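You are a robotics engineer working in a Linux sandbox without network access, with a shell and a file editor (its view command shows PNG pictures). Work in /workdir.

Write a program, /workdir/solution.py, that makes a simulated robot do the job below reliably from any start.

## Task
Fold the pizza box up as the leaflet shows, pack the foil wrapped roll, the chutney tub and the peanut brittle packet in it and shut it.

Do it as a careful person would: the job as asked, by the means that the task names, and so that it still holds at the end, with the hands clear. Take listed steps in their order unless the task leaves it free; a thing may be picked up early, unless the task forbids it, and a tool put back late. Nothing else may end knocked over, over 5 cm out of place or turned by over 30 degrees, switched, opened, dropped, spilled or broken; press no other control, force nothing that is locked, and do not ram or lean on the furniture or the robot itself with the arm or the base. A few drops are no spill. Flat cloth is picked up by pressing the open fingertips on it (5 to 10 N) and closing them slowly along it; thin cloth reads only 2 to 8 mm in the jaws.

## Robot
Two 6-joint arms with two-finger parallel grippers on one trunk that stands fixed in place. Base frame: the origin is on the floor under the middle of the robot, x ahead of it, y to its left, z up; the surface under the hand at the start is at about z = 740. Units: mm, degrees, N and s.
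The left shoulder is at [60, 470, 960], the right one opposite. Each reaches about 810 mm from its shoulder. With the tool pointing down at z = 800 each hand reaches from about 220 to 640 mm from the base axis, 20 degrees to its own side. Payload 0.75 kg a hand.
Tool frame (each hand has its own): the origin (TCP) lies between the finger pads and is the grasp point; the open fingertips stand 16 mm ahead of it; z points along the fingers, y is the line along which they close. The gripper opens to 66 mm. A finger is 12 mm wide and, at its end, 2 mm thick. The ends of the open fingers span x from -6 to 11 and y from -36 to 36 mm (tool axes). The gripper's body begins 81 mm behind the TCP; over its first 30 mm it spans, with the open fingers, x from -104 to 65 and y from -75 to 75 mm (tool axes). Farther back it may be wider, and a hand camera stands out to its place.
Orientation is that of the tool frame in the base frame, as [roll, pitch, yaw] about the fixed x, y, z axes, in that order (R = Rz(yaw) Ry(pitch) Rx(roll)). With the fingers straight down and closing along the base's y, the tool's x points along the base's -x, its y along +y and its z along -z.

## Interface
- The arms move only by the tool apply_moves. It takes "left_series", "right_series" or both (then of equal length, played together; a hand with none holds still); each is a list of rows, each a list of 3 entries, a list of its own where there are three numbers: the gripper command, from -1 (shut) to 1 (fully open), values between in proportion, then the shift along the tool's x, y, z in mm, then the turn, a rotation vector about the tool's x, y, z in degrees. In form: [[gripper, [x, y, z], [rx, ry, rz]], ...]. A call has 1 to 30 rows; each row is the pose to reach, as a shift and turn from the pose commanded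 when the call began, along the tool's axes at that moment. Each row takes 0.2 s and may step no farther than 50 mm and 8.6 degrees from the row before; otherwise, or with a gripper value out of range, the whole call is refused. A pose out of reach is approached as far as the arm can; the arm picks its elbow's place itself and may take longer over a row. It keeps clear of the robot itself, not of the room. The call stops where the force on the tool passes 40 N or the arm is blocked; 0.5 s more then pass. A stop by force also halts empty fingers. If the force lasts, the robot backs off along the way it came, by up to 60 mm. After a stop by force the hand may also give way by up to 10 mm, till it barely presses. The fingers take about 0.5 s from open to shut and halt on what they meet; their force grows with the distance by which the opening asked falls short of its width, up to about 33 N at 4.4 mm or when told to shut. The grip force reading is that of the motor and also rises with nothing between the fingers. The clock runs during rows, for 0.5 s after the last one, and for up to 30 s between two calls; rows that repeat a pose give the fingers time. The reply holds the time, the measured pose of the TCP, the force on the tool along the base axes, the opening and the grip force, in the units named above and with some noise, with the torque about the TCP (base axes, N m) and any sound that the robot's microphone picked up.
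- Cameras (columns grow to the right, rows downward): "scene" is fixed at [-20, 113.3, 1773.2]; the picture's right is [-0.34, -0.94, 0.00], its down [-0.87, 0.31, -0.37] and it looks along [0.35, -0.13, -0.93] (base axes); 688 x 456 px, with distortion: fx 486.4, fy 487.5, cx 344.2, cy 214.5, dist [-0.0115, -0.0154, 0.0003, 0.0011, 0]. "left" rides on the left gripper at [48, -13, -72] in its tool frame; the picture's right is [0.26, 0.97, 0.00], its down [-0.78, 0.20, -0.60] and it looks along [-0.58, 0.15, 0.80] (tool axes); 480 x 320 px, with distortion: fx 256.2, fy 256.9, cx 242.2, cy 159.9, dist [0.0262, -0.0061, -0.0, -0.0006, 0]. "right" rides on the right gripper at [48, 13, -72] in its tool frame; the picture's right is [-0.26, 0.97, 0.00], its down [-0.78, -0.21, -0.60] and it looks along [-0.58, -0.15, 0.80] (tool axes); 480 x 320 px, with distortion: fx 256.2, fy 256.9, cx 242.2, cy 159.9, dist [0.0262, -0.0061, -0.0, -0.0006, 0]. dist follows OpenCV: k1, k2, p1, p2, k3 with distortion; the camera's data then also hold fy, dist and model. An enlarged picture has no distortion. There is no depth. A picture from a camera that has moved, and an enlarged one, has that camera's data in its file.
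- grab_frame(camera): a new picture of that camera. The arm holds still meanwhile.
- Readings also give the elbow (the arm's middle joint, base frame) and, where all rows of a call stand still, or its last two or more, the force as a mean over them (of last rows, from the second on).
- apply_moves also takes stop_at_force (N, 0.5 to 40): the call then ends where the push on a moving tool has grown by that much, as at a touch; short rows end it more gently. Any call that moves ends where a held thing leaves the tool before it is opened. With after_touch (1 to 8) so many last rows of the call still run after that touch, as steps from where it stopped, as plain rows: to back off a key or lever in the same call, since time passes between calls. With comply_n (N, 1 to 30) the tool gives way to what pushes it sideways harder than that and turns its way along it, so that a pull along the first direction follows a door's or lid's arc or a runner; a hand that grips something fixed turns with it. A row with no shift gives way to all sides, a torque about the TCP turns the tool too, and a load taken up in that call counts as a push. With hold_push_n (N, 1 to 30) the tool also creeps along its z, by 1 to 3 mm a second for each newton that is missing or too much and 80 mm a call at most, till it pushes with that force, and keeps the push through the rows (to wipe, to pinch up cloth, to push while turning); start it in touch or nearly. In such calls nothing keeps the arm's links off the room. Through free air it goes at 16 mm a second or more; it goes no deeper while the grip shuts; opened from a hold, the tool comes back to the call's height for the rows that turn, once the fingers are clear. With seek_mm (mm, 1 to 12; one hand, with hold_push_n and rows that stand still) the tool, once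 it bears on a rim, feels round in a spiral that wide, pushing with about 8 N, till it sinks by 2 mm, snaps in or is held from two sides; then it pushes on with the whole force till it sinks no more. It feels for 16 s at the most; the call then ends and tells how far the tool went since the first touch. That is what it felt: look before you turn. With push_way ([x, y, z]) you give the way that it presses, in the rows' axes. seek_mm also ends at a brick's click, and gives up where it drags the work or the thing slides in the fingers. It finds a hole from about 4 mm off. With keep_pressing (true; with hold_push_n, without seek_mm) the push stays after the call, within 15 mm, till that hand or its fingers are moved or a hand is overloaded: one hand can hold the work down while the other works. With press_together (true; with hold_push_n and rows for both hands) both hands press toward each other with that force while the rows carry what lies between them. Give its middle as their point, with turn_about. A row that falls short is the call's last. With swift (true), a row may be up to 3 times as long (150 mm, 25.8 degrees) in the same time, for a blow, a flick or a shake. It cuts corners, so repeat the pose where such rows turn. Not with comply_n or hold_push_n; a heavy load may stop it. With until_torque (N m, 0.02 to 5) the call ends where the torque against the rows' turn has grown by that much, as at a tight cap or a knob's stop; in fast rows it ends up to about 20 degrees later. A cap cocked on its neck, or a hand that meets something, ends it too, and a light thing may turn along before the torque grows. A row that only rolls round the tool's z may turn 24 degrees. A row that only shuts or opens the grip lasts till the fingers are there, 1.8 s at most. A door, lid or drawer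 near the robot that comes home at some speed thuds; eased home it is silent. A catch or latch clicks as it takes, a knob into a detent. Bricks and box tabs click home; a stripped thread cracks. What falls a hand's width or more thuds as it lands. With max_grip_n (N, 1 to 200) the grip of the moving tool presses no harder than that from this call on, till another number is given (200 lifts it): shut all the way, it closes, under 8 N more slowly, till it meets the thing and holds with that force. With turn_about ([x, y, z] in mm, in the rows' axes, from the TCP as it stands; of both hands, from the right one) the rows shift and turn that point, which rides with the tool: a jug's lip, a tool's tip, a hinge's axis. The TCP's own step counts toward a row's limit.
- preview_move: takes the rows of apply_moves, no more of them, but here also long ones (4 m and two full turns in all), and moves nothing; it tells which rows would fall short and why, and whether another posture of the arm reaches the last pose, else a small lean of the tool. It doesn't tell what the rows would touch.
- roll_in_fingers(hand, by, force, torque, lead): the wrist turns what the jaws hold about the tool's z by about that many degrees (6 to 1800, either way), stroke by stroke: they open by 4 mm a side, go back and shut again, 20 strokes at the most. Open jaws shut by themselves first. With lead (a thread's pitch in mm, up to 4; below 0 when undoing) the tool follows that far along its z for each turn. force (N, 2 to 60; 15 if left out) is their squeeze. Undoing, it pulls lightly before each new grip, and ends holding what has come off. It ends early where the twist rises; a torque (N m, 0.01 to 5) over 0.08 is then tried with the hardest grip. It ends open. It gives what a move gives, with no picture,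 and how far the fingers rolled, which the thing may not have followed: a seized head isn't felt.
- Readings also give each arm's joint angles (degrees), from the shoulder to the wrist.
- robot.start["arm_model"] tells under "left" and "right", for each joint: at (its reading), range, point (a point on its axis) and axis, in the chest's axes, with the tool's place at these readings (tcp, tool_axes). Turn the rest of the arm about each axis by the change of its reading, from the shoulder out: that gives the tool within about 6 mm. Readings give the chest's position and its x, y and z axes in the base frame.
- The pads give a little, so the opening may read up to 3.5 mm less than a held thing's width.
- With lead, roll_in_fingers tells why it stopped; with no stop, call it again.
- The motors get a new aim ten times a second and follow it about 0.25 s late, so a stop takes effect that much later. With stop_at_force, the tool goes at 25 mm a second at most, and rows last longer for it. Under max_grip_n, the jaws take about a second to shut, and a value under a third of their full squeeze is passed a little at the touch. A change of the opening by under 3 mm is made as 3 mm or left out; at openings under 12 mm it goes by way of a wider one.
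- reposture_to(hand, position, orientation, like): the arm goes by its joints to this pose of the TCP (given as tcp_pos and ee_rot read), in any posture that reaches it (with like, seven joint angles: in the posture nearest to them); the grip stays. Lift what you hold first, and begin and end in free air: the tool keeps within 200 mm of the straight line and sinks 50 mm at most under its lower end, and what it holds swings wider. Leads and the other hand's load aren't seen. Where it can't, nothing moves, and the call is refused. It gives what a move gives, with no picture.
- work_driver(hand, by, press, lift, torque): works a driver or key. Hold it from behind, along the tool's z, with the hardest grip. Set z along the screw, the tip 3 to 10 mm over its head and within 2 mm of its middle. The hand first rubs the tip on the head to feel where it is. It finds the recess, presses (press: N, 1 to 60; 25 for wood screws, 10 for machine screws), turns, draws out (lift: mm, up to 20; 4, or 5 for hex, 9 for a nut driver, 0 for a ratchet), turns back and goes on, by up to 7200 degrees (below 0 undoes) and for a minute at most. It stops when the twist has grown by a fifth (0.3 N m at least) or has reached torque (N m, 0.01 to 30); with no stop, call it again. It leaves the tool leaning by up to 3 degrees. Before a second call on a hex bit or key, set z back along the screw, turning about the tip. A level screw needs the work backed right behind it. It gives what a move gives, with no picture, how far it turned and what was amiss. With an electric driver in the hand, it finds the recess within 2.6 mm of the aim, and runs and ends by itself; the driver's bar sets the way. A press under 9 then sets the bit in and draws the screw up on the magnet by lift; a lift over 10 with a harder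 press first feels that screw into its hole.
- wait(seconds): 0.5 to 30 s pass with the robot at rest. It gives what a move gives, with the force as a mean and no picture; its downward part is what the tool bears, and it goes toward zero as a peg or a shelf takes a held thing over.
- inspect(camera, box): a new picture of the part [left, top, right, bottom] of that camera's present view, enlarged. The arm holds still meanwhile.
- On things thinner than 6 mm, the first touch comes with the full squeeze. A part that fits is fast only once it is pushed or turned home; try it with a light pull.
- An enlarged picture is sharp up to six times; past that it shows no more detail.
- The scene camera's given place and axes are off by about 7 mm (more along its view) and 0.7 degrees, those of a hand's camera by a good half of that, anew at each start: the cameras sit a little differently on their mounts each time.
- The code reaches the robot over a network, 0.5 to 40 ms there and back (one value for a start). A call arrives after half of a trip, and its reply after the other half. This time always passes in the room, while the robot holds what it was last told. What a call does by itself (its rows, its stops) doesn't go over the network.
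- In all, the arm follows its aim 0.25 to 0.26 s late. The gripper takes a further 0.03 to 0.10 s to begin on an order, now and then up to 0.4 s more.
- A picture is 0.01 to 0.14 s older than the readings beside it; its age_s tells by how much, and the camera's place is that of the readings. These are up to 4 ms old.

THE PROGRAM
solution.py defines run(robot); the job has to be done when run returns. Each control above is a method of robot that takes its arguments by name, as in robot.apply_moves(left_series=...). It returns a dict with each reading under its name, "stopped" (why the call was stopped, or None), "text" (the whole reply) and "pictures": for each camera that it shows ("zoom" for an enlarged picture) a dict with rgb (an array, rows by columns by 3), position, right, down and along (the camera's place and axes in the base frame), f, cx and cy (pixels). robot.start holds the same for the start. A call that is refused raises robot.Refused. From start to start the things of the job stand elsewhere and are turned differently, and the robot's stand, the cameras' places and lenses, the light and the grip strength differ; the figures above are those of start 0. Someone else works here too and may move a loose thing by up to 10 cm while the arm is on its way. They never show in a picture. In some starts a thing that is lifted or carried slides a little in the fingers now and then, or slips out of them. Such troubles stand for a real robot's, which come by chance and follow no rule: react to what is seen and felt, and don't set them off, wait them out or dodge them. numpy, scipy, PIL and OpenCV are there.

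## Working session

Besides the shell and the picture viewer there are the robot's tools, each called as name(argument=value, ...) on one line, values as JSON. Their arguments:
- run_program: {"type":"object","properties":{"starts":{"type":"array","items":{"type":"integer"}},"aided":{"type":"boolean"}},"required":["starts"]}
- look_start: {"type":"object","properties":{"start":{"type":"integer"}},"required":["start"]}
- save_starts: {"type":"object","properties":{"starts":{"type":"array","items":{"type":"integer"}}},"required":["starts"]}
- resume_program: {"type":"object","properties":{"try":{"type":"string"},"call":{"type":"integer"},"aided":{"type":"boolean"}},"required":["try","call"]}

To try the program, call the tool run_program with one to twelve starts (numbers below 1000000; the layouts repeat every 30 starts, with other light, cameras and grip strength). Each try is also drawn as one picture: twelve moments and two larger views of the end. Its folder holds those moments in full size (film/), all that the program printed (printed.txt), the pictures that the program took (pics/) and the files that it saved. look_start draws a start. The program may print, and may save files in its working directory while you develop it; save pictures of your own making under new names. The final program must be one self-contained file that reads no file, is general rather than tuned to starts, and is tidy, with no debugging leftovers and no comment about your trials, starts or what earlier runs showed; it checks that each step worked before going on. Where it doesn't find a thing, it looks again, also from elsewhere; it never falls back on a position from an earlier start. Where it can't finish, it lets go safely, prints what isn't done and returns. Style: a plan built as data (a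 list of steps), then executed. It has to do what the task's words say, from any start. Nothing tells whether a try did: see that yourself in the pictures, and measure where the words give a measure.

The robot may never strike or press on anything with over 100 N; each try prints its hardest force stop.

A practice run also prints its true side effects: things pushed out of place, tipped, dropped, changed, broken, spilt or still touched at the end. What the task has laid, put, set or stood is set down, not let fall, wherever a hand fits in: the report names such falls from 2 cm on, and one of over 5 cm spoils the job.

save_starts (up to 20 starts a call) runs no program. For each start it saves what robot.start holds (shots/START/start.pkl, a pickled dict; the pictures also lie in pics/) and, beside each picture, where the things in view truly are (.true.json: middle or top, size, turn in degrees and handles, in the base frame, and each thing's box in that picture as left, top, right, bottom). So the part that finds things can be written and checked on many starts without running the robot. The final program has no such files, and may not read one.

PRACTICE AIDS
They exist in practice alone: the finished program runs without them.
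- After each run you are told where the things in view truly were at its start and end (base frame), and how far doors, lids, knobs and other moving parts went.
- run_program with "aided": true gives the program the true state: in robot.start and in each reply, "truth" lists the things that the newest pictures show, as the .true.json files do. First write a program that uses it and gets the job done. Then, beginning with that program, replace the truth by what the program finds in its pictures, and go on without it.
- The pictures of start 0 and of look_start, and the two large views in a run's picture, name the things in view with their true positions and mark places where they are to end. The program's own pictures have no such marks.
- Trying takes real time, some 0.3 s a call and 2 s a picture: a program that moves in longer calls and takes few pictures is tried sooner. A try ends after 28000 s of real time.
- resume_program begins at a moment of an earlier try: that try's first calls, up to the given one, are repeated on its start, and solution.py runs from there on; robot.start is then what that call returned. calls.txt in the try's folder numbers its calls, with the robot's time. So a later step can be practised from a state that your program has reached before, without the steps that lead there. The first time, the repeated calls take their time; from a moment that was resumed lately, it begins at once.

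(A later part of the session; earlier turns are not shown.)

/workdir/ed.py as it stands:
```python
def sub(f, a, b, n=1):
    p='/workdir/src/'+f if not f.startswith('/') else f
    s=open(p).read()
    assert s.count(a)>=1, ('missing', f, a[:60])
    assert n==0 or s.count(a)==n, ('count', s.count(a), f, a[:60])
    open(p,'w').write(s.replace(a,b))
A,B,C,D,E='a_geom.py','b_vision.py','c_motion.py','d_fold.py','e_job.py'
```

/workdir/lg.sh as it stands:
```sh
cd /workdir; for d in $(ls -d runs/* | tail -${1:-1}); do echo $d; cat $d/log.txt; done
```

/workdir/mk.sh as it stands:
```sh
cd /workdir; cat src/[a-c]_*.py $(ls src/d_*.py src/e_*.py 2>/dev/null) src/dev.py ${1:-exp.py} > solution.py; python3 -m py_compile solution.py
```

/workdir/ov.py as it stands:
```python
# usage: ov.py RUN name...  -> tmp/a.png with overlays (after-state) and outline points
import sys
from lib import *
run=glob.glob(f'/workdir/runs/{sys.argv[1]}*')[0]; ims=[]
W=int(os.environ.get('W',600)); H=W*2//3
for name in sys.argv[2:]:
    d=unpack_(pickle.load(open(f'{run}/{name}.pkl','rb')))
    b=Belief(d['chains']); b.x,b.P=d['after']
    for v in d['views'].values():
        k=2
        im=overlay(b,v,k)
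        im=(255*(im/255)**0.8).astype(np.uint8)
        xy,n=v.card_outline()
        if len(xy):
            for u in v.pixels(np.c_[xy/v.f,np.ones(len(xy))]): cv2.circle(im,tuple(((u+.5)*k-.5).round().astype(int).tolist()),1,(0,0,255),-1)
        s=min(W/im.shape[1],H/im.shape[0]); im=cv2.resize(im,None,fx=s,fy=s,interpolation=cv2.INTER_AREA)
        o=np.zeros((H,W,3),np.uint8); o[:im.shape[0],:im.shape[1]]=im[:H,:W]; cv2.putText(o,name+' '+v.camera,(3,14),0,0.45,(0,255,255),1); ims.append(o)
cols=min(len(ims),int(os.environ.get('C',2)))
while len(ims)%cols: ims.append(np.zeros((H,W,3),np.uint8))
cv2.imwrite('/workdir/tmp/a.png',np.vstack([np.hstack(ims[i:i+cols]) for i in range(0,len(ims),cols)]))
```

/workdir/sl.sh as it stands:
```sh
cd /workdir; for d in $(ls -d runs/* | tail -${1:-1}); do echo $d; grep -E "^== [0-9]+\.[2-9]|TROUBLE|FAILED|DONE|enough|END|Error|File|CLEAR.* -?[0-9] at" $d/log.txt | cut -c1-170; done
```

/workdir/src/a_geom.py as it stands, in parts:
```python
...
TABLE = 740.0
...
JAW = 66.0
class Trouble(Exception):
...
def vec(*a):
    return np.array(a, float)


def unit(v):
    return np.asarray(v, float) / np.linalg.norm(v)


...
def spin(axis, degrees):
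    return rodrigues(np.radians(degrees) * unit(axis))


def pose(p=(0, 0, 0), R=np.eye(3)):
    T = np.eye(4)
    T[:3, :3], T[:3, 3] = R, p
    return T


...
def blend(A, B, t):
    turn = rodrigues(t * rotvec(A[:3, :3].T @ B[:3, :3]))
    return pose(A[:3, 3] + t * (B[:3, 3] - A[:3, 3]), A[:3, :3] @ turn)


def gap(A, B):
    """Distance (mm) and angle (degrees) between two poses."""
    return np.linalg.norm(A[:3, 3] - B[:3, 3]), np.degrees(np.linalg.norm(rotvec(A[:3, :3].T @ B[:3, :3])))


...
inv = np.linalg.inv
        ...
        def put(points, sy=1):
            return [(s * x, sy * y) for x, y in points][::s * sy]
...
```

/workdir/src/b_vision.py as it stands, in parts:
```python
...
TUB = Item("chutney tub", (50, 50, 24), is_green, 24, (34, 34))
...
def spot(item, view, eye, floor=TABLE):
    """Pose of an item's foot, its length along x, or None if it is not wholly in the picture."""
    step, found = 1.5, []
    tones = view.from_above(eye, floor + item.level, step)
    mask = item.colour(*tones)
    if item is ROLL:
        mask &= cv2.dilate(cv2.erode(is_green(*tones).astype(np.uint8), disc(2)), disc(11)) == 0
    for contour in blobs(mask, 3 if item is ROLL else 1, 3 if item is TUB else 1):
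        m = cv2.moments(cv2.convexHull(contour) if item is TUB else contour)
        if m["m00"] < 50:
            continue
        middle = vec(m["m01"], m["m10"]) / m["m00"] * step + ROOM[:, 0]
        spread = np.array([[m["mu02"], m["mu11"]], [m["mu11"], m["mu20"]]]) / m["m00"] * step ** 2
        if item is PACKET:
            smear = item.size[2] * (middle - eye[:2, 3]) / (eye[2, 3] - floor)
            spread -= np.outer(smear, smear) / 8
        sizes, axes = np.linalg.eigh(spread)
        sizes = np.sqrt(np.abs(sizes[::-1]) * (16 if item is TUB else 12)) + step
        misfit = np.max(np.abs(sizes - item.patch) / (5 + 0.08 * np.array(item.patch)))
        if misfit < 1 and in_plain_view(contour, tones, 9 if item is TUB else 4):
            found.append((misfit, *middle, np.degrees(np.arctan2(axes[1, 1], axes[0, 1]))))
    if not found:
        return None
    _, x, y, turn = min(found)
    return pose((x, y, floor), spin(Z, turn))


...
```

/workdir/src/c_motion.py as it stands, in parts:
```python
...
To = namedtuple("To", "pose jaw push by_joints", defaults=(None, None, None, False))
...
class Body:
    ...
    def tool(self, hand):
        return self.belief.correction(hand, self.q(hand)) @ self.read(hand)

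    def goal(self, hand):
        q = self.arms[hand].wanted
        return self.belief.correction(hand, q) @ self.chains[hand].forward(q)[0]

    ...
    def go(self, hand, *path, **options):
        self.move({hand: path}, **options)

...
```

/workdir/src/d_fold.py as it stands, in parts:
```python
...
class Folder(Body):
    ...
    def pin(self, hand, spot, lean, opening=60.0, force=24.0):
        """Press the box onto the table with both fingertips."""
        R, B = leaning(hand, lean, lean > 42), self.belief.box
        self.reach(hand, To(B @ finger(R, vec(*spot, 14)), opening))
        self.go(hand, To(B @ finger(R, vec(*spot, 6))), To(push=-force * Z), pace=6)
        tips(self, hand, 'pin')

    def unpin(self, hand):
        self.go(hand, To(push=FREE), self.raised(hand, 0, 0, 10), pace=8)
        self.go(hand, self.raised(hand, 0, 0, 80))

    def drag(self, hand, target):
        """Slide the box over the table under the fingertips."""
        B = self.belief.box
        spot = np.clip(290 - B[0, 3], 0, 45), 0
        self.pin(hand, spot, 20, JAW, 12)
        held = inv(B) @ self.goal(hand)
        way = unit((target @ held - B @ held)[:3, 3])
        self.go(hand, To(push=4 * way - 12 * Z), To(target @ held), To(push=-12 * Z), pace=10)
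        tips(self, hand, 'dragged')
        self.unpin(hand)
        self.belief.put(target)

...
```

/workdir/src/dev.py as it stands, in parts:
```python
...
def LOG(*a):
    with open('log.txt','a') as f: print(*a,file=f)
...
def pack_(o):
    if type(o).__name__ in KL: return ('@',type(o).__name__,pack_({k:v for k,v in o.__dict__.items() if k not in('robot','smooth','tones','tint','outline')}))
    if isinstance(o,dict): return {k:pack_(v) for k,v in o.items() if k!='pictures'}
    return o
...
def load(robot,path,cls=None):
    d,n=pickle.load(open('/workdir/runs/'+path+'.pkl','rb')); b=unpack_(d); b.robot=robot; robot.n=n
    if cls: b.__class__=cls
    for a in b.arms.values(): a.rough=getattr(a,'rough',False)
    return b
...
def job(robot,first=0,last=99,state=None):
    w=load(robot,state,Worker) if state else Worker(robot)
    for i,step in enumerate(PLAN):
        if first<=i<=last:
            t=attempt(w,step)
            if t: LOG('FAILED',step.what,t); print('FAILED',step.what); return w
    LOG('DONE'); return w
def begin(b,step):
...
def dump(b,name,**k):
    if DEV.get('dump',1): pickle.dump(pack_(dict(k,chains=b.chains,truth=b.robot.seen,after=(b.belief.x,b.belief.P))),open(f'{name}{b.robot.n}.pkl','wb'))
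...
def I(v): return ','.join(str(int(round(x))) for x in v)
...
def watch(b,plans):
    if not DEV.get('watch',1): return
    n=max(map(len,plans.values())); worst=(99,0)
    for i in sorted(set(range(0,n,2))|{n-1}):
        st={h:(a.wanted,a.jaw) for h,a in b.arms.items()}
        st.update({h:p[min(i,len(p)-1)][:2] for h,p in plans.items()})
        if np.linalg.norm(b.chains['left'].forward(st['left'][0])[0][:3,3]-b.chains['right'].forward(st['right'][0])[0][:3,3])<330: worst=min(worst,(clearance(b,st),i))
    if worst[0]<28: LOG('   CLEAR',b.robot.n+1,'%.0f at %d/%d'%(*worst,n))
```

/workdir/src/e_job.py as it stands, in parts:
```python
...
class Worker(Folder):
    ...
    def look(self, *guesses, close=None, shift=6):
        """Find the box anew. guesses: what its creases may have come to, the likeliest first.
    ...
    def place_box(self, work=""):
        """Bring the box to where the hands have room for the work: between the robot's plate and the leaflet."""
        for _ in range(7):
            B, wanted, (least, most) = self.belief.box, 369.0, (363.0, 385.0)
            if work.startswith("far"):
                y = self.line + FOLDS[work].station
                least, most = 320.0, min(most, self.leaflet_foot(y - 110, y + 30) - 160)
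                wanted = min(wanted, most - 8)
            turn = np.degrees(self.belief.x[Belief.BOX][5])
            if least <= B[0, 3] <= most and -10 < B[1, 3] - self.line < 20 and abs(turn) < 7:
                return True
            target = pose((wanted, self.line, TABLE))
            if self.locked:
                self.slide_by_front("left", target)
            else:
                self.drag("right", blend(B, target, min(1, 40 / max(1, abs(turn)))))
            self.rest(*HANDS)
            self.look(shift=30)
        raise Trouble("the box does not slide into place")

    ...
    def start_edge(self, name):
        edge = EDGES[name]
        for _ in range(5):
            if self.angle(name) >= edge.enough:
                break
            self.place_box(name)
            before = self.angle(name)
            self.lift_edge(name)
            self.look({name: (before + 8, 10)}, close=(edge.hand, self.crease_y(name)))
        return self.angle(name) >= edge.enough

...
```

```bash
cd /workdir && python3 - <<'EOF'
from ed import *
sub(D,"""        \"\"\"Slide the box over the table under the fingertips.\"\"\"
        B = self.belief.box
        spot = np.clip(290 - B[0, 3], 0, 45), 0
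        self.pin(hand, spot, 20, JAW, 12)
        held = inv(B) @ self.goal(hand)
        way = unit((target @ held - B @ held)[:3, 3])
        self.go(hand, To(push=4 * way - 12 * Z), To(target @ held), To(push=-12 * Z), pace=10)
""","""        \"\"\"Slide the box over the table under the fingertips. It follows their turn only while it slides, so they
        go in small circles on the way.\"\"\"
        B = self.belief.box
        self.pin(hand, (np.clip(305 - B[0, 3], 0, 45), 0), 20, JAW, 12)
        held, (far, turn) = inv(B) @ self.goal(hand), gap(B, target)
        circles = round(max(0, turn / 7 - far / 150))
        way = [pose(spin(Z, 360 * circles * t) @ X * min(18, 72 * circles * min(t, 1 - t))) @ blend(B, target, t) @ held
               for t in np.linspace(0, 1, 12 * circles + 2)]
        self.go(hand, *[To(b, push=4 * unit((b - a)[:3, 3]) - 12 * Z) for a, b in zip(way, way[1:])], To(push=-12 * Z),
                pace=13)
""")
sub(E,"""self.drag("right", blend(B, target, min(1, 40 / max(1, abs(turn)))))""","""self.drag("right", blend(B, target, min(1, 45 / max(1, abs(turn)))))""")
sub(E,"for _ in range(7):\n            B, wanted","for _ in range(5):\n            B, wanted")
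EOF
cat > exp.py <<'EOF'

def main(robot):
    DEV['most']=1
    job(robot,5,9,state='066_start21/s5')
EOF
sh mk.sh
```

```text
(no output)
```

resume_program(try="066_start21", call=66, aided=true)

```text
start 21: the program ran to its end; ended at 233 s after 52 calls; force stops 0; side effects: none; picture: runs/067_start21/film.png
truly, at the start (base frame, mm): pizza box middle [455.0, -211.0, 741.0], turned 150.0 degrees; foil wrapped roll middle [615.0, 104.0, 752.0], turned -63.0 degrees; pizza box inside top [454.0, -213.0, 743.0], turned 150.0 degrees; chutney tub middle [504.0, 83.0, 752.0], turned 119.0 degrees; peanut brittle packet middle [387.0, 126.0, 749.0], turned -120.0 degrees; pizza box right back ear middle [306.0, -254.0, 741.0], turned to 0.0 degrees (shut 90.0, open 0.0); pizza box right side middle [362.0, -157.0, 741.0], turned to -0.0 degrees (shut 90.0, open 0.0); pizza box back wall middle [398.0, -308.0, 741.0], turned to -0.0 degrees (shut 90.0, open 0.0); pizza box right lid wing middle [259.0, -355.0, 741.0], turned to 0.0 degrees (shut 90.0, open 0.0); pizza box right front ear middle [419.0, -60.0, 741.0], turned to -0.0 degrees (shut 90.0, open 0.0); pizza box lid middle [344.0, -401.0, 741.0], turned to 0.0 degrees (shut 90.0, open 0.0); pizza box front wall middle [511.0, -114.0, 741.0], turned to -0.0 degrees (shut 90.0, open 0.0); pizza box left back ear middle [491.0, -362.0, 741.0], turned to 0.0 degrees (shut 90.0, open 0.0); pizza box left side middle [547.0, -265.0, 741.0], turned to -0.0 degrees (shut 90.0, open 0.0); pizza box wall top middle [526.0, -89.0, 741.0], turned to -0.0 degrees (shut 90.0, open 0.0); pizza box left lid wing middle [426.0, -453.0, 741.0], turned to 0.0 degrees (shut 90.0, open 0.0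)
truly, at the end (base frame, mm): pizza box middle [348.0, -121.0, 742.0], turned 175.0 degrees; foil wrapped roll middle [615.0, 104.0, 752.0], turned -63.0 degrees; pizza box inside top [348.0, -123.0, 743.0], turned 175.0 degrees; chutney tub middle [503.0, 217.0, 752.0], turned 13.0 degrees; peanut brittle packet middle [384.0, 216.0, 749.0], turned -180.0 degrees; pizza box lid flap middle [319.0, -441.0, 741.0], turned to 0.0 degrees (shut 90.0, open 0.0); pizza box lid middle [328.0, -340.0, 741.0], turned to 0.0 degrees (shut 90.0, open 0.0); pizza box right lid wing middle [231.0, -334.0, 742.0], turned to 0.1 degrees (shut 90.0, open 0.0); pizza box left lid wing middle [424.0, -352.0, 742.0], turned to 0.0 degrees (shut 90.0, open 0.0); pizza box back wall middle [338.0, -233.0, 742.0], turned to -0.0 degrees (shut 90.0, open 0.0); pizza box right back ear middle [231.0, -223.0, 742.0], turned to 0.1 degrees (shut 90.0, open 0.0); pizza box left back ear middle [444.0, -242.0, 742.0], turned to 0.1 degrees (shut 90.0, open 0.0)
truly, parts that move: pizza box right back ear turns from 90 (shut) to 0 (open) degrees: 0 at the start, 0 to 0.1 on the way, 0.1 at the end; pizza box right side turns from 90 (shut) to 0 (open) degrees: -0 at the start, -0 to 0.2 on the way, 0.2 at the end; pizza box back wall turns from 90 (shut) to 0 (open) degrees: -0 at the start, -0 to -0 on the way, -0 at the end; pizza box right lid wing turns from 90 (shut) to 0 (open) degrees: 0 at the start, 0 to 0.1 on the way, 0.1 at the end; pizza box right front ear turns from 90 (shut) to 0 (open) degrees: -0 at the start, -0 to -0 on the way, 0 at the end; pizza box lid turns from 90 (shut) to 0 (open) degrees: 0 at the start, 0 to 0 on the way, 0 at the end; pizza box front wall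 turns from 90 (shut) to 0 (open) degrees: -0 at the start, -0 to 0.1 on the way, 0.1 at the end; pizza box left back ear turns from 90 (shut) to 0 (open) degrees: 0 at the start, 0 to 0.1 on the way, 0.1 at the end
```

```bash
sh /workdir/lg.sh | cut -c1-200
```

```text
runs/067_start21
== 5.1 slide the blank into place (call 66, 0s)
70 pin r 32,-3,2 -34,-3,3 e -1,-3,-3 w 66.1 0.1 | 455,-211,741 -30 t0 
72 dragged r -97,68,2 -154,35,3 e 2,-6,-4 w 65.7 0.1 | 383,-166,741 -16 t0 
77 look 98 379,-168,-16 e-4,-3,-0
81 pin r 33,-2,2 -33,-3,2 e 0,-3,-4 w 66.1 0.0 | 383,-165,741 -16 t0 
82 dragged r 6,67,2 -57,48,3 e 3,-5,-4 w 66.1 0.1 | 349,-138,741 -8 t0 
87 look 98 345,-141,-8 e-4,-3,-0
91 pin r 31,-3,2 -35,-3,2 e -2,-3,-4 w 66.1 0.0 | 
92 dragged r 50,44,2 -15,34,2 e -1,-5,-4 w 65.7 0.0 | 349,-128,741 -7 t0 
97 look 98 345,-131,-7 e-4,-3,0
101 pin r 31,-3,2 -35,-3,2 e -2,-3,-4 w 66.1 0.1 | 
102 dragged r 51,32,2 -14,24,2 e -1,-6,-4 w 65.7 0.1 | 343,-127,741 -5 t0 
107 look 98 339,-129,-5 e-4,-2,-0
111 pin r 29,-4,2 -37,-5,2 e -4,-4,-4 w 66.1 0.1 | 
112 dragged r 58,29,2 -7,23,2 e -2,-6,-4 w 65.7 0.2 | 348,-121,741 -5 t0 
117 look 98 344,-124,-5 e-4,-3,-0
TROUBLE 117 the box does not slide into place
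118 look 97 344,-124,-5 e-4,-3,-0
== 5.2 slide the blank into place (call 118, 233s)
enough
END sim 232.6 real 75 cpu 2
```

```bash
cd /workdir && cat > exp.py <<'EOF'

def main(robot):
    w=load(robot,'066_start21/s5',Worker); DEV['tips']=0
    def pos(): o=robot.seen['pizza box']; return vec(*o['centre'][:2],o['yaw']%360-180)
    w.look()
    for i,(lean,opening,force,pace,spot) in enumerate([(0,66,12,10,(0,-40)),(0,66,5,10,(0,-40)),(0,66,25,10,(0,-40)),(0,0,12,10,(0,-40)),(20,66,25,10,(0,-40)),(20,66,5,10,(0,-40)),(0,66,12,3,(0,-40)),(0,66,12,10,(0,-220)),(40,66,12,10,(0,-40))]):
        p=pos(); w.belief.put(pose((p[0]-4,p[1]-3,TABLE),spin(Z,p[2])))
        w.pin('right',spot,lean,opening,force)
        out=''
        for d in (vec(-40,0,0),vec(0,40,0),vec(30,-35,0)):
            p=pos(); h=w.tool('right')[:3,3]
            w.go('right',To(pose(d)@w.goal('right'),push=0.3*force*unit(d)-force*Z),pace=pace)
            out+=f" h {I((w.tool('right')[:3,3]-h)[:2])} b {I(pos()-p)} F {I(w.reply['right_contact_force'])} |"
        LOG(lean,opening,force,pace,spot,out)
        w.unpin('right')
EOF
sh mk.sh
```

```text
(no output)
```

resume_program(try="066_start21", call=66, aided=true)

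```text
start 21: the program ran to its end; ended at 205 s after 60 calls; force stops 0; side effects: none; picture: runs/068_start21/film.png
truly, at the start (base frame, mm): pizza box middle [455.0, -211.0, 741.0], turned 150.0 degrees; foil wrapped roll middle [615.0, 104.0, 752.0], turned -63.0 degrees; pizza box inside top [454.0, -213.0, 743.0], turned 150.0 degrees; chutney tub middle [504.0, 83.0, 752.0], turned 119.0 degrees; peanut brittle packet middle [387.0, 126.0, 749.0], turned -120.0 degrees; pizza box right back ear middle [306.0, -254.0, 741.0], turned to 0.0 degrees (shut 90.0, open 0.0); pizza box right side middle [362.0, -157.0, 741.0], turned to -0.0 degrees (shut 90.0, open 0.0); pizza box back wall middle [398.0, -308.0, 741.0], turned to -0.0 degrees (shut 90.0, open 0.0); pizza box right lid wing middle [259.0, -355.0, 741.0], turned to 0.0 degrees (shut 90.0, open 0.0); pizza box right front ear middle [419.0, -60.0, 741.0], turned to -0.0 degrees (shut 90.0, open 0.0); pizza box lid middle [344.0, -401.0, 741.0], turned to 0.0 degrees (shut 90.0, open 0.0); pizza box front wall middle [511.0, -114.0, 741.0], turned to -0.0 degrees (shut 90.0, open 0.0); pizza box left back ear middle [491.0, -362.0, 741.0], turned to 0.0 degrees (shut 90.0, open 0.0); pizza box left side middle [547.0, -265.0, 741.0], turned to -0.0 degrees (shut 90.0, open 0.0); pizza box wall top middle [526.0, -89.0, 741.0], turned to -0.0 degrees (shut 90.0, open 0.0); pizza box left lid wing middle [426.0, -453.0, 741.0], turned to 0.0 degrees (shut 90.0, open 0.0)
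truly, at the end (base frame, mm): pizza box middle [357.0, -203.0, 741.0], turned 149.0 degrees; foil wrapped roll middle [615.0, 104.0, 752.0], turned -63.0 degrees; pizza box inside top [356.0, -204.0, 743.0], turned 149.0 degrees; chutney tub middle [503.0, 217.0, 752.0], turned 13.0 degrees; peanut brittle packet middle [384.0, 216.0, 749.0], turned -180.0 degrees; pizza box lid middle [243.0, -390.0, 741.0], turned to -0.0 degrees (shut 90.0, open 0.0); pizza box left lid wing middle [324.0, -443.0, 742.0], turned to 0.0 degrees (shut 90.0, open 0.0); pizza box lid flap middle [189.0, -477.0, 741.0], turned to 0.0 degrees (shut 90.0, open 0.0); pizza box right lid wing middle [158.0, -342.0, 742.0], turned to 0.0 degrees (shut 90.0, open 0.0); pizza box back wall middle [299.0, -299.0, 741.0], turned to 0.0 degrees (shut 90.0, open 0.0); pizza box left back ear middle [390.0, -354.0, 742.0], turned to 0.5 degrees (shut 90.0, open 0.0); pizza box right back ear middle [208.0, -242.0, 742.0], turned to 0.4 degrees (shut 90.0, open 0.0); pizza box left side middle [449.0, -259.0, 742.0], turned to 0.3 degrees (shut 90.0, open 0.0); pizza box right side middle [266.0, -147.0, 742.0], turned to 0.3 degrees (shut 90.0, open 0.0); pizza box front wall middle [416.0, -107.0, 742.0], turned to 0.0 degrees (shut 90.0, open 0.0); pizza box left front ear middle [507.0, -163.0, 742.0], turned to 0.0 degrees (shut 90.0, open 0.0)
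truly, parts that move: pizza box right back ear turns from 90 (shut) to 0 (open) degrees: 0 at the start, 0 to 0.4 on the way, 0.4 at the end; pizza box right side turns from 90 (shut) to 0 (open) degrees: -0 at the start, -0 to 0.3 on the way, 0.3 at the end; pizza box back wall turns from 90 (shut) to 0 (open) degrees: -0 at the start, -0 to 0.1 on the way, 0 at the end; pizza box right lid wing turns from 90 (shut) to 0 (open) degrees: 0 at the start, 0 to 0 on the way, 0 at the end; pizza box right front ear turns from 90 (shut) to 0 (open) degrees: -0 at the start, -0 to -0 on the way, -0 at the end; pizza box lid turns from 90 (shut) to 0 (open) degrees: 0 at the start, -0.1 to 0 on the way, -0 at the end; pizza box front wall turns from 90 (shut) to 0 (open) degrees: -0 at the start, -0 to 0.2 on the way, 0 at the end; pizza box left back ear turns from 90 (shut) to 0 (open) degrees: 0 at the start, 0 to 0.5 on the way, 0.5 at the end
```

```bash
sh /workdir/lg.sh | cut -c1-200
```

```text
runs/068_start21
67 look 93 450,-214,-30 e-5,-3,-0
0 66 12 10 (0, -40)  h -39,-2 b -31,-1,0 F 9,4,-1 | h -3,43 b -1,1,0 F -6,-5,4 | h 33,-41 b 0,0,0 F -7,-4,3 |
0 66 5 10 (0, -40)  h -38,0 b -1,0,0 F 8,5,-6 | h -2,41 b 0,0,0 F -7,-4,2 | h 31,-38 b 0,0,0 F -6,-4,3 |
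0 66 25 10 (0, -40)  h -40,-4 b -37,-4,0 F 9,4,5 | h 2,42 b 2,40,0 F -6,-8,12 | h 26,-28 b 25,-24,0 F -8,2,12 |
0 0 12 10 (0, -40)  h -35,-1 b -30,0,1 F 8,5,0 | h -2,42 b -1,0,0 F -5,-6,3 | h 33,-40 b 0,0,0 F -1,0,3 |
20 66 25 10 (0, -40)  h -40,-2 b -35,-1,-1 F 8,0,5 | h 5,39 b 5,37,0 F -2,-9,11 | h 21,-23 b 19,-19,0 F -9,1,15 |
20 66 5 10 (0, -40)  h -41,-2 b -5,0,0 F 7,5,-6 | h -2,42 b 0,0,0 F -5,-3,3 | h 32,-37 b 0,0,0 F -4,-3,5 |
0 66 12 3 (0, -40)  h -38,0 b -27,0,0 F 8,5,-1 | h -1,44 b -1,1,0 F -5,-7,2 | h 31,-38 b 14,-15,-1 F 2,4,-1 |
TEXT 126 ["right hand out of reach, approached as far as the arm can: row 5 (row 5: the arm would meet the robot's body; short by 13.0 mm and 0.0 degrees)"]
Traceback (most recent call last):
  File "solution.py", line 1774, in run
  File "solution.py", line 1846, in main
  File "solution.py", line 970, in pin
  File "solution.py", line 869, in reach
  File "solution.py", line 848, in go
  File "solution.py", line 807, in move
<run_path>.Trouble: right hand out of reach, approached as far as the arm can: row 5 (row 5: the arm would meet the robot's body

END sim 205.0 real 53 cpu 2
```

```bash
cd /workdir && python3 - <<'EOF'
from ed import *
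sub(D,"0, 45), 0), 20, JAW, 12)","0, 45), 0), 20, JAW)")
sub(D,"push=4 * unit((b - a)[:3, 3]) - 12 * Z) for a, b in zip(way, way[1:])], To(push=-12 * Z),","push=9 * unit((b - a)[:3, 3]) - 25 * Z) for a, b in zip(way, way[1:])], To(push=-25 * Z),")
EOF
cat > exp.py <<'EOF'

def main(robot):
    DEV['most']=1
    job(robot,5,9,state='066_start21/s5')
EOF
sh mk.sh
```

```text
(no output)
```

resume_program(try="066_start21", call=66, aided=true)

```text
start 21: the program ran to its end; ended at 530 s after 188 calls; force stops 0; side effects: none; picture: runs/069_start21/film.png
truly, at the start (base frame, mm): pizza box middle [455.0, -211.0, 741.0], turned 150.0 degrees; foil wrapped roll middle [615.0, 104.0, 752.0], turned -63.0 degrees; pizza box inside top [454.0, -213.0, 743.0], turned 150.0 degrees; chutney tub middle [504.0, 83.0, 752.0], turned 119.0 degrees; peanut brittle packet middle [387.0, 126.0, 749.0], turned -120.0 degrees; pizza box right back ear middle [306.0, -254.0, 741.0], turned to 0.0 degrees (shut 90.0, open 0.0); pizza box right side middle [362.0, -157.0, 741.0], turned to -0.0 degrees (shut 90.0, open 0.0); pizza box back wall middle [398.0, -308.0, 741.0], turned to -0.0 degrees (shut 90.0, open 0.0); pizza box right lid wing middle [259.0, -355.0, 741.0], turned to 0.0 degrees (shut 90.0, open 0.0); pizza box right front ear middle [419.0, -60.0, 741.0], turned to -0.0 degrees (shut 90.0, open 0.0); pizza box lid middle [344.0, -401.0, 741.0], turned to 0.0 degrees (shut 90.0, open 0.0); pizza box front wall middle [511.0, -114.0, 741.0], turned to -0.0 degrees (shut 90.0, open 0.0); pizza box left back ear middle [491.0, -362.0, 741.0], turned to 0.0 degrees (shut 90.0, open 0.0); pizza box left side middle [547.0, -265.0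, 741.0], turned to -0.0 degrees (shut 90.0, open 0.0); pizza box wall top middle [526.0, -89.0, 741.0], turned to -0.0 degrees (shut 90.0, open 0.0); pizza box left lid wing middle [426.0, -453.0, 741.0], turned to 0.0 degrees (shut 90.0, open 0.0)
truly, at the end (base frame, mm): pizza box middle [372.0, -96.0, 741.0], turned 174.0 degrees; foil wrapped roll middle [615.0, 104.0, 752.0], turned -63.0 degrees; pizza box inside top [371.0, -98.0, 743.0], turned 174.0 degrees; chutney tub middle [503.0, 217.0, 752.0], turned 13.0 degrees; peanut brittle packet middle [384.0, 216.0, 749.0], turned -180.0 degrees; pizza box lid flap middle [338.0, -416.0, 742.0], turned to 0.0 degrees (shut 90.0, open 0.0); pizza box right lid wing middle [252.0, -307.0, 742.0], turned to 0.1 degrees (shut 90.0, open 0.0); pizza box lid middle [349.0, -314.0, 742.0], turned to -0.0 degrees (shut 90.0, open 0.0); pizza box left lid wing middle [445.0, -327.0, 742.0], turned to 0.2 degrees (shut 90.0, open 0.0); pizza box right back ear middle [273.0, -198.0, 766.0], turned to -0.1 degrees (shut 90.0, open 0.0); pizza box back wall middle [360.0, -208.0, 742.0], turned to 0.0 degrees (shut 90.0, open 0.0); pizza box left back ear middle [445.0, -216.0, 767.0], turned to -0.6 degrees (shut 90.0, open 0.0)
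truly, parts that move: pizza box right back ear turns from 90 (shut) to 0 (open) degrees: 0 at the start, -0.1 to 0.3 on the way, -0.1 at the end; pizza box right side turns from 90 (shut) to 0 (open) degrees: -0 at the start, -0 to 134.1 on the way, 77.5 at the end; pizza box back wall turns from 90 (shut) to 0 (open) degrees: -0 at the start, -0 to 0.1 on the way, 0 at the end; pizza box right lid wing turns from 90 (shut) to 0 (open) degrees: 0 at the start, 0 to 0.1 on the way, 0.1 at the end; pizza box right front ear turns from 90 (shut) to 0 (open) degrees: -0 at the start, -0.2 to 0.2 on the way, -0.2 at the end; pizza box lid turns from 90 (shut) to 0 (open) degrees: 0 at the start, -0.2 to 0 on the way, -0 at the end; pizza box front wall turns from 90 (shut) to 0 (open) degrees: -0 at the start, -0.3 to 0.2 on the way, 0.1 at the end; pizza box left back ear turns from 90 (shut) to 0 (open) degrees: 0 at the start, -13.7 to 0.4 on the way, -0.6 at the end
```

```bash
sh /workdir/lg.sh | cut -c1-200
```

```text
runs/069_start21
== 5.1 slide the blank into place (call 66, 0s)
70 pin r 31,-3,2 -35,-3,2 e -2,-3,-4 w 66.1 0.1 | 454,-212,741 -30 t0 
72 dragged r -83,65,1 -141,33,2 e 16,-8,-4 w 65.7 0.1 | 391,-103,741 -12 t0 
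77 look 95 384,-102,-12 e-5,-3,0
81 pin r 33,-2,2 -33,-3,2 e 0,-2,-4 w 66.1 0.0 | 388,-99,741 -12 t0 
82 dragged r 24,-2,2 -41,-15,2 e 7,-8,-4 w 65.7 0.1 | 381,-98,741 -5 t0 
87 look 91 376,-98,-5 e-4,-3,-0
== 6.1 check the arms at the working place (call 87, 164s)
90 cal l 0.87 -12,254,86 d [ 1.  -1.1  0.6]
93 cal l 0.87 26,163,88 d [0.2 0.2 0.3]
96 cal l 0.85 -42,155,85 d [ 0.1 -0.2  0. ]
100 cal r 0.99 12,-276,85 d [ 0.1 -0.1  0.4]
103 cal r 0.82 32,-177,87 d [-0.5  0.1 -0.1]
106 cal r 0.98 -34,-184,85 d [-0.   0.2  0. ]
108 look 91 376,-98,-5 e-4,-3,-0
== 7.1 loosen the inner wall (call 108, 206s)
116 grip 49.7 l 0,191,1 0,143,3 e 0,0,0 w 48.3 7.9 | 380,-95,742 -5 t0 
117 38 47.8 l 0,178,32 0,141,4 e 0,-2,0 w 46.4 10.2 | 380,-96,741 -6 t0 top=6 inner=34 
124 look 92/91 378,-101,-6 e-3,-2,-0 inner=11
131 grip 48.3 l 0,190,1 0,143,3 e 0,0,0 w 47.5 11.1 | 382,-97,742 -6 t0 top=-0 inner=13 
132 38 46.7 l -1,178,31 -1,142,4 e -1,-1,0 w 45.2 8.4 | top=4 inner=50 
139 look 91/89 379,-103,-6 e-4,-3,-0 inner=21
== 8.1 fold the near side up (call 139, 276s)
147 grip 59.4 r -131,-1,-2 -76,-1,0 e -1,-1,-3 w 55.1 8.0 | 384,-100,741 -6 t0 top=-1 inner=22 
148 18 54.4 r -127,0,17 -75,0,0 e -3,0,-2 w 54.0 9.0 | ns=23 
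155 look 91/100 383,-103,-7 e-4,-3,0 ns=6
163 grip 58.9 r -130,-4,-3 -74,-4,0 e 0,-4,-3 w 56.2 10.8 | 388,-100,741 -7 t0 ns=7 
164 28 54.2 r -119,-2,24 -76,-2,1 e -1,-2,-4 w 49.0 2.0 | 393,-100,741 -7 t0 ns=34 
171 look 91/100 392,-103,-8 e-4,-3,-1 ns=14
175 pin r 30,-4,1 -35,-5,1 e -2,-5,-5 w 65.0 0.2 | 396,-100,741 -7 t0 ns=13 
176 dragged r 17,-6,1 -48,-13,1 e 8,-9,-5 w 65.7 1.6 | 384,-99,741 -5 t0 
181 look 90 380,-100,-5 e-3,-2,-1
184 pin l 42,44,5 -19,44,5 e -3,-1,-1 w 61.2 0.0 | 383,-98,741 -4 t0 
185 look 90 380,-100,-5 e-3,-2,-1 ns=14/13 inner=22/22
190 start r -130,-15,2 -65,-15,7 e 0,0,-1 w 65.4 1.3 | 
192 over r -56,-10,25 -19,-10,27 e -6,5,0 w 36.9 0.5 | 388,-96,741 -4 t0 ns=134 
202 look 91/100 74/75 74/75 384,-99,-4 e-4,-3,-0 ns=79
== 9.1 fold the far side up (call 202, 415s)
210 grip 59.4 r 75,-44,0 131,-45,-3 e 1,-4,-3 w 56.2 9.7 | 387,-96,741 -4 t0 ns=78 
211 18 55.5 r 75,-46,0 121,-47,15 e -1,-6,-4 w 47.9 0.1 | 384,-96,741 -5 t0 fs=5 
218 look 91/99 378,-98,-5 e-3,-3,0 fs=6
224 grip 59.0 r 72,-43,0 129,-44,-3 e -1,-4,-3 w 57.0 8.7 | 379,-96,741 -5 t0 
225 28 55.1 r 74,-44,1 120,-45,24 e 0,-5,-3 w 50.9 4.2 | 377,-96,741 -5 t0 fs=36 
232 look 94/99 370,-98,-5 e-4,-3,-0 fs=14
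235 pin l 15,44,5 -46,44,5 e -1,-1,-1 w 61.2 0.0 | 374,-95,741 -5 t0 fs=15 
236 look 94 370,-98,-5 e-4,-3,-0 ns=78/78 fs=14/15
242 start r 65,-15,9 129,-15,4 e 0,0,1 w 64.6 1.1 | 373,-95,741 -5 t0 fs=18 
244 over r 14,-20,28 51,-19,26 e 1,-4,1 w 36.5 1.5 | 371,-96,741 -6 t0 fs=141 ffe=-14 fbe=-14 
254 look 94/98 80/50 80/99 368,-98,-6 e-4,-2,-0 fs=82
DONE
END sim 529.9 real 237 cpu 7
```

```bash
cd /workdir && python3 - <<'EOF'
from ed import *
sub('dev.py',"    LOG('DONE'); return w","    LOG('DONE call',robot.n); pickle.dump((pack_(w),robot.n),open(f's{last+1}.pkl','wb')); return w")
EOF
cat > x.sh <<'EOF'
# usage: x.sh first last [state] [most] [tips]
cd /workdir; S=None; [ -n "$3" ] && [ "$3" != "-" ] && S="'$3'"
printf "\ndef main(robot):\n    DEV['most']=${4:-1}; DEV['tips']=${5:-1}\n    job(robot,$1,$2,state=$S)\n" > exp.py; sh mk.sh
EOF
sh x.sh 9 14 069_start21/s9
```

```text
(no output)
```

resume_program(try="069_start21", call=202, aided=true)

```text
start 21: the program ran to its end; ended at 923 s after 223 calls; force stops 0; side effects: none; picture: runs/070_start21/film.png
truly, at the start (base frame, mm): pizza box middle [455.0, -211.0, 741.0], turned 150.0 degrees; foil wrapped roll middle [615.0, 104.0, 752.0], turned -63.0 degrees; pizza box inside top [454.0, -213.0, 743.0], turned 150.0 degrees; chutney tub middle [504.0, 83.0, 752.0], turned 119.0 degrees; peanut brittle packet middle [387.0, 126.0, 749.0], turned -120.0 degrees; pizza box right back ear middle [306.0, -254.0, 741.0], turned to 0.0 degrees (shut 90.0, open 0.0); pizza box right side middle [362.0, -157.0, 741.0], turned to -0.0 degrees (shut 90.0, open 0.0); pizza box back wall middle [398.0, -308.0, 741.0], turned to -0.0 degrees (shut 90.0, open 0.0); pizza box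 right lid wing middle [259.0, -355.0, 741.0], turned to 0.0 degrees (shut 90.0, open 0.0); pizza box right front ear middle [419.0, -60.0, 741.0], turned to -0.0 degrees (shut 90.0, open 0.0); pizza box lid middle [344.0, -401.0, 741.0], turned to 0.0 degrees (shut 90.0, open 0.0); pizza box front wall middle [511.0, -114.0, 741.0], turned to -0.0 degrees (shut 90.0, open 0.0); pizza box left back ear middle [491.0, -362.0, 741.0], turned to 0.0 degrees (shut 90.0, open 0.0); pizza box left side middle [547.0, -265.0, 741.0], turned to -0.0 degrees (shut 90.0, open 0.0); pizza box wall top middle [526.0, -89.0, 741.0], turned to -0.0 degrees (shut 90.0, open 0.0); pizza box left lid wing middle [426.0, -453.0, 741.0], turned to 0.0 degrees (shut 90.0, open 0.0)
truly, at the end (base frame, mm): pizza box middle [371.0, 51.0, 741.0], turned -180.0 degrees; foil wrapped roll middle [615.0, 104.0, 752.0], turned -63.0 degrees; pizza box inside top [371.0, 49.0, 743.0], turned -180.0 degrees; chutney tub middle [506.0, 220.0, 752.0], turned 27.0 degrees; peanut brittle packet middle [384.0, 216.0, 749.0], turned -180.0 degrees; pizza box lid flap middle [374.0, -271.0, 742.0], turned to 0.0 degrees (shut 90.0, open 0.0); pizza box wall top middle [371.0, 134.0, 793.0], turned to 89.1 degrees (shut 90.0, open 0.0); pizza box front wall middle [371.0, 138.0, 767.0], turned to 89.4 degrees (shut 90.0, open 0.0); pizza box inner wall middle [371.0, 130.0, 767.0], turned to 90.1 degrees (shut 90.0, open 0.0)
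truly, parts that move: pizza box right back ear turns from 90 (shut) to 0 (open) degrees: 0 at the start, -0.1 to 148.4 on the way, 83.4 at the end; pizza box right side turns from 90 (shut) to 0 (open) degrees: -0 at the start, -0 to 134.1 on the way, 89.5 at the end; pizza box back wall turns from 90 (shut) to 0 (open) degrees: -0 at the start, -1.7 to 0.6 on the way, 0 at the end; pizza box right lid wing turns from 90 (shut) to 0 (open) degrees: 0 at the start, 0 to 0.2 on the way, 0.1 at the end; pizza box right front ear turns from 90 (shut) to 0 (open) degrees: -0 at the start, -0.2 to 143.6 on the way, 89.6 at the end; pizza box lid turns from 90 (shut) to 0 (open) degrees: 0 at the start, -0.6 to 0.2 on the way, -0 at the end; pizza box front wall turns from 90 (shut) to 0 (open) degrees: -0 at the start, -0.3 to 90.5 on the way, 89.4 at the end; pizza box left back ear turns from 90 (shut) to 0 (open) degrees: 0 at the start, -13.3 to 145.7 on the way, 79.5 at the end
```

```bash
sh /workdir/lg.sh | cut -c1-200 | tail -n +14
```

```text
== 10.1 turn the back ears in (call 254, 529s)
257 pin l 31,45,5 -30,44,5 e 0,-1,-1 w 61.2 0.6 | 373,-96,741 -6 t0 fs=82 ffe=-0 fbe=-0 
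258 look 93 369,-98,-6 e-4,-2,-0 fs=82/82
262 swap r 50,-97,13 105,-97,13 e 0,-2,-1 w 54.7 0.1 | fs=73 fbe=79 
264 pinch r 58,-55,14 85,-55,14 e -1,-1,0 w 27.0 0.4 | 372,-96,741 -6 t0 fs=84 fbe=146 
269 swap r -105,-97,12 -50,-97,12 e 1,-1,-1 w 54.7 0.0 | ns=70 fs=82 nbe=81 fbe=85 
271 pinch r -88,-54,13 -60,-54,13 e -1,-1,0 w 27.7 0.8 | ns=81 nbe=148 
281 look 95/99 93/94 90/89 88/84 369,-98,-6 e-3,-3,-0 nbe=85/87 fbe=85
== 11.1 turn the front ears in (call 281, 606s)
285 pin r 26,-33,2 -34,-34,2 e -4,-5,-4 w 60.8 0.0 | 372,-95,741 -6 t0 ns=78 nbe=87 
286 look 96 369,-98,-6 e-3,-3,-0 fbe=85/85
290 swap l 105,95,13 50,95,13 e -1,0,-1 w 55.1 0.4 | fs=72 ffe=80 
292 pinch l 88,54,17 60,54,17 e 2,1,3 w 28.1 0.7 | fs=80 ffe=147 
297 swap l -49,97,11 -104,97,12 e 2,2,-2 w 55.1 0.3 | 373,-95,741 -6 t0 ns=73 nfe=78 ffe=85 
299 pinch l -59,55,12 -86,55,12 e 0,1,-2 w 27.4 0.3 | ns=83 nfe=144 
310 look 93/88 90/83 90/79 88/74 370,-97,-6 e-3,-3,-0 nfe=85 ffe=86
== 12.1 fold the front wall up (call 310, 690s)
314 pin r 28,-31,2 -33,-32,2 e -3,-3,-4 w 60.8 0.4 | 373,-94,741 -6 t0 ns=77 nfe=84 
315 look 94 370,-97,-6 e-3,-3,-0 fs=80/80 nfe=85/84 ffe=86/85
320 under l 27,180,20 27,125,52 e 2,3,0 w 63.8 0.2 | front=5 top=2 inner=26 
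323 curl l 28,110,19 28,53,51 e 3,4,1 w 65.7 0.1 | front=-0 top=8 inner=145 
329 look 95/86 81/58 370,-97,-6 e-3,-3,-0 front=11/11 inner=87/86
333 under l 25,133,1 25,86,47 e 0,1,-2 w 66.1 0.0 | 374,-94,741 -6 t0 front=11 top=1 inner=86 ffe=88 
335 up l 29,89,40 29,42,87 e 4,3,-1 w 66.1 0.1 | front=86 nfe=88 
342 look 93/67 93/68 370,-97,-6 e-4,-3,-0 front=49/47 top=2/1
== 13.1 fold the inner wall down into its slots (call 346, 778s)
347 look 92 371,-96,-6 e-3,-3,-0
353 hold r 22,-63,41 -22,-63,41 e 0,-3,-4 w 44.1 0.1 | 374,-93,741 -6 t0 ns=88 fs=87 front=46 nfe=85 ffe=85 nbe=85 fbe=82 
357 up l 28,91,39 29,56,73 e 3,3,0 w 48.3 0.6 | 373,-93,742 -6 t1 front=83 nfe=89 ffe=89 
358 (3, 85, 36, 0) l 28,91,38 29,53,63 e 4,3,1 w 45.6 0.7 | 373,-93,741 -6 t0 inner=88 
359 (5, 102, 33, 1) l 28,90,34 28,51,52 e 3,2,1 w 42.6 0.6 | inner=103 
360 (8, 120, 29, 3) l 28,88,31 28,57,39 e 3,1,2 w 31.9 1.2 | front=87 top=4 inner=121 
361 (12, 138, 24, 5) l 28,86,30 28,66,34 e 3,-1,6 w 20.9 2.8 | front=90 top=7 inner=136 
362 (25, 140, 20, 6) l 28,86,30 28,68,34 e 3,-3,10 w 18.2 12.2 | top=12 fbe=80 
364 shut l 28,86,30 28,74,30 e 3,-3,12 w 11.8 18.7 | fs=89 top=40 inner=128 nbe=83 
   CLEAR 367 11 at 36/38
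   CLEAR 369 11 at 0/1
   CLEAR 370 11 at 0/1
   CLEAR 371 11 at 0/1
   CLEAR 372 11 at 0/1
   CLEAR 373 11 at 0/6
373 touch r -56,81,55 -56,81,56 e -1,0,0 w 0.4 0.1 | 373,-93,742 -6 t0 ns=90 top=50 inner=124 
   CLEAR 374 11 at 0/4
   CLEAR 375 11 at 2/8
STOP 375 stopped in row 5 (left hand): the held thing left the tool; the commanded pose is now the measured one
376 18 r -56,83,55 -56,83,55 e -1,2,1 w 0.0 0.1 | 374,-92,744 -6 t2 ns=88 top=55 inner=120 back=-2 
   CLEAR 377 11 at 0/7
377 23 r -56,84,54 -56,84,54 e -1,3,0 w 0.0 0.1 | 374,-91,745 -6 t2 top=56 
   CLEAR 378 11 at 0/7
STOP 378 stopped in row 5 (left hand): the held thing left the tool; the commanded pose is now the measured one
379 28 r -57,82,54 -57,82,54 e -2,1,0 w 0.0 0.0 | 375,-91,743 -6 t1 top=62 inner=117 
   CLEAR 380 11 at 0/7
TEXT 380 ['heard: click, click']
380 33 r -56,81,52 -56,81,52 e -1,0,-2 w 0.0 0.1 | 375,-91,742 -6 t0 top=81 inner=99 
   CLEAR 381 11 at 0/7
381 38 r -56,81,51 -56,81,51 e -1,0,-3 w 0.0 0.0 | 375,-91,742 -6 t1 top=85 inner=95 
382 pressed r -57,81,50 -57,81,50 e -2,0,-4 w 0.0 0.0 | 375,-91,742 -6 t0 ns=90 top=93 inner=88 
   CLEAR 383 11 at 0/7
   CLEAR 384 13 at 0/4
392 look 92/87 67/57 371,-93,-6 e-3,-3,-0 ns=90 fs=90 front=91 top=90 inner=90 nfe=90 ffe=90
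== 14.1 slide the box on (call 392, 869s)
398 spot c 503,210 d-2,3,15 true 503,217,752
402 took l 90,295,4 97,342,4 e -1,-1,-2 w 46.7 3.8 | 374,-90,742 -6 t0 
405 down l 98,299,4 93,346,4 e -2,0,-1 w 46.7 3.2 | 
425 look 89 369,47,0 e-2,-4,0 front=91/89 top=90/89 inner=90/90 nfe=90/90
DONE call 425
END sim 922.7 real 273 cpu 9
```

```bash
cd /workdir && python3 - <<'EOF'
from ed import *
sub(B,"    return pose((x, y, floor), spin(Z, turn))","    return pose((x, y, floor), spin(Z, 0 if item is TUB else turn))")
sub('dev.py',"if worst[0]<28: LOG(","if worst[0]<DEV.get('clear',9): LOG(")
EOF
sh x.sh 15 22 070_start21/s15
```

```text
(no output)
```

resume_program(try="070_start21", call=425, aided=true)

```text
start 21: the program ran to its end; ended at 1584 s after 296 calls; force stops 0; side effects: none; picture: runs/071_start21/film.png
truly, at the start (base frame, mm): pizza box middle [455.0, -211.0, 741.0], turned 150.0 degrees; foil wrapped roll middle [615.0, 104.0, 752.0], turned -63.0 degrees; pizza box inside top [454.0, -213.0, 743.0], turned 150.0 degrees; chutney tub middle [504.0, 83.0, 752.0], turned 119.0 degrees; peanut brittle packet middle [387.0, 126.0, 749.0], turned -120.0 degrees; pizza box right back ear middle [306.0, -254.0, 741.0], turned to 0.0 degrees (shut 90.0, open 0.0); pizza box right side middle [362.0, -157.0, 741.0], turned to -0.0 degrees (shut 90.0, open 0.0); pizza box back wall middle [398.0, -308.0, 741.0], turned to -0.0 degrees (shut 90.0, open 0.0); pizza box right lid wing middle [259.0, -355.0, 741.0], turned to 0.0 degrees (shut 90.0, open 0.0); pizza box right front ear middle [419.0, -60.0, 741.0], turned to -0.0 degrees (shut 90.0, open 0.0); pizza box lid middle [344.0, -401.0, 741.0], turned to 0.0 degrees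 (shut 90.0, open 0.0); pizza box front wall middle [511.0, -114.0, 741.0], turned to -0.0 degrees (shut 90.0, open 0.0); pizza box left back ear middle [491.0, -362.0, 741.0], turned to 0.0 degrees (shut 90.0, open 0.0); pizza box left side middle [547.0, -265.0, 741.0], turned to -0.0 degrees (shut 90.0, open 0.0); pizza box wall top middle [526.0, -89.0, 741.0], turned to -0.0 degrees (shut 90.0, open 0.0); pizza box left lid wing middle [426.0, -453.0, 741.0], turned to 0.0 degrees (shut 90.0, open 0.0)
truly, at the end (base frame, mm): pizza box middle [371.0, 67.0, 741.0], turned -180.0 degrees; foil wrapped roll middle [574.0, 274.0, 752.0], turned -45.0 degrees; pizza box inside top [372.0, 66.0, 743.0], turned -180.0 degrees; chutney tub middle [506.0, 220.0, 752.0], turned 27.0 degrees; peanut brittle packet middle [384.0, 216.0, 749.0], turned -180.0 degrees; pizza box lid flap middle [373.0, -185.0, 895.0], turned to 57.3 degrees (shut 90.0, open 0.0); pizza box wall top middle [371.0, 151.0, 793.0], turned to 80.1 degrees (shut 90.0, open 0.0); pizza box right front ear middle [318.0, 150.0, 768.0], turned to 89.6 degrees (shut 90.0, open 0.0); pizza box front wall middle [371.0, 154.0, 767.0], turned to 89.5 degrees (shut 90.0, open 0.0); pizza box inner wall middle [371.0, 147.0, 768.0], turned to 99.0 degrees (shut 90.0, open 0.0)
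truly, parts that move: pizza box right back ear turns from 90 (shut) to 0 (open) degrees: 0 at the start, -0.1 to 148.4 on the way, 86.9 at the end; pizza box right side turns from 90 (shut) to 0 (open) degrees: -0 at the start, -0 to 89.5 on the way, 88.8 at the end; pizza box back wall turns from 90 (shut) to 0 (open) degrees: -0 at the start, -1.7 to 87.9 on the way, 38.5 at the end; pizza box right lid wing turns from 90 (shut) to 0 (open) degrees: 0 at the start, 0 to 160.2 on the way, 89.7 at the end; pizza box right front ear turns from 90 (shut) to 0 (open) degrees: -0 at the start, -0.2 to 143.6 on the way, 89.6 at the end; pizza box lid turns from 90 (shut) to 0 (open) degrees: 0 at the start, -1.3 to 9.4 on the way, -0.1 at the end; pizza box front wall turns from 90 (shut) to 0 (open) degrees: -0 at the start, -0 to 90.5 on the way, 89.5 at the end; pizza box left back ear turns from 90 (shut) to 0 (open) degrees: 0 at the start, -13.3 to 145.7 on the way, 85.2 at the end
```

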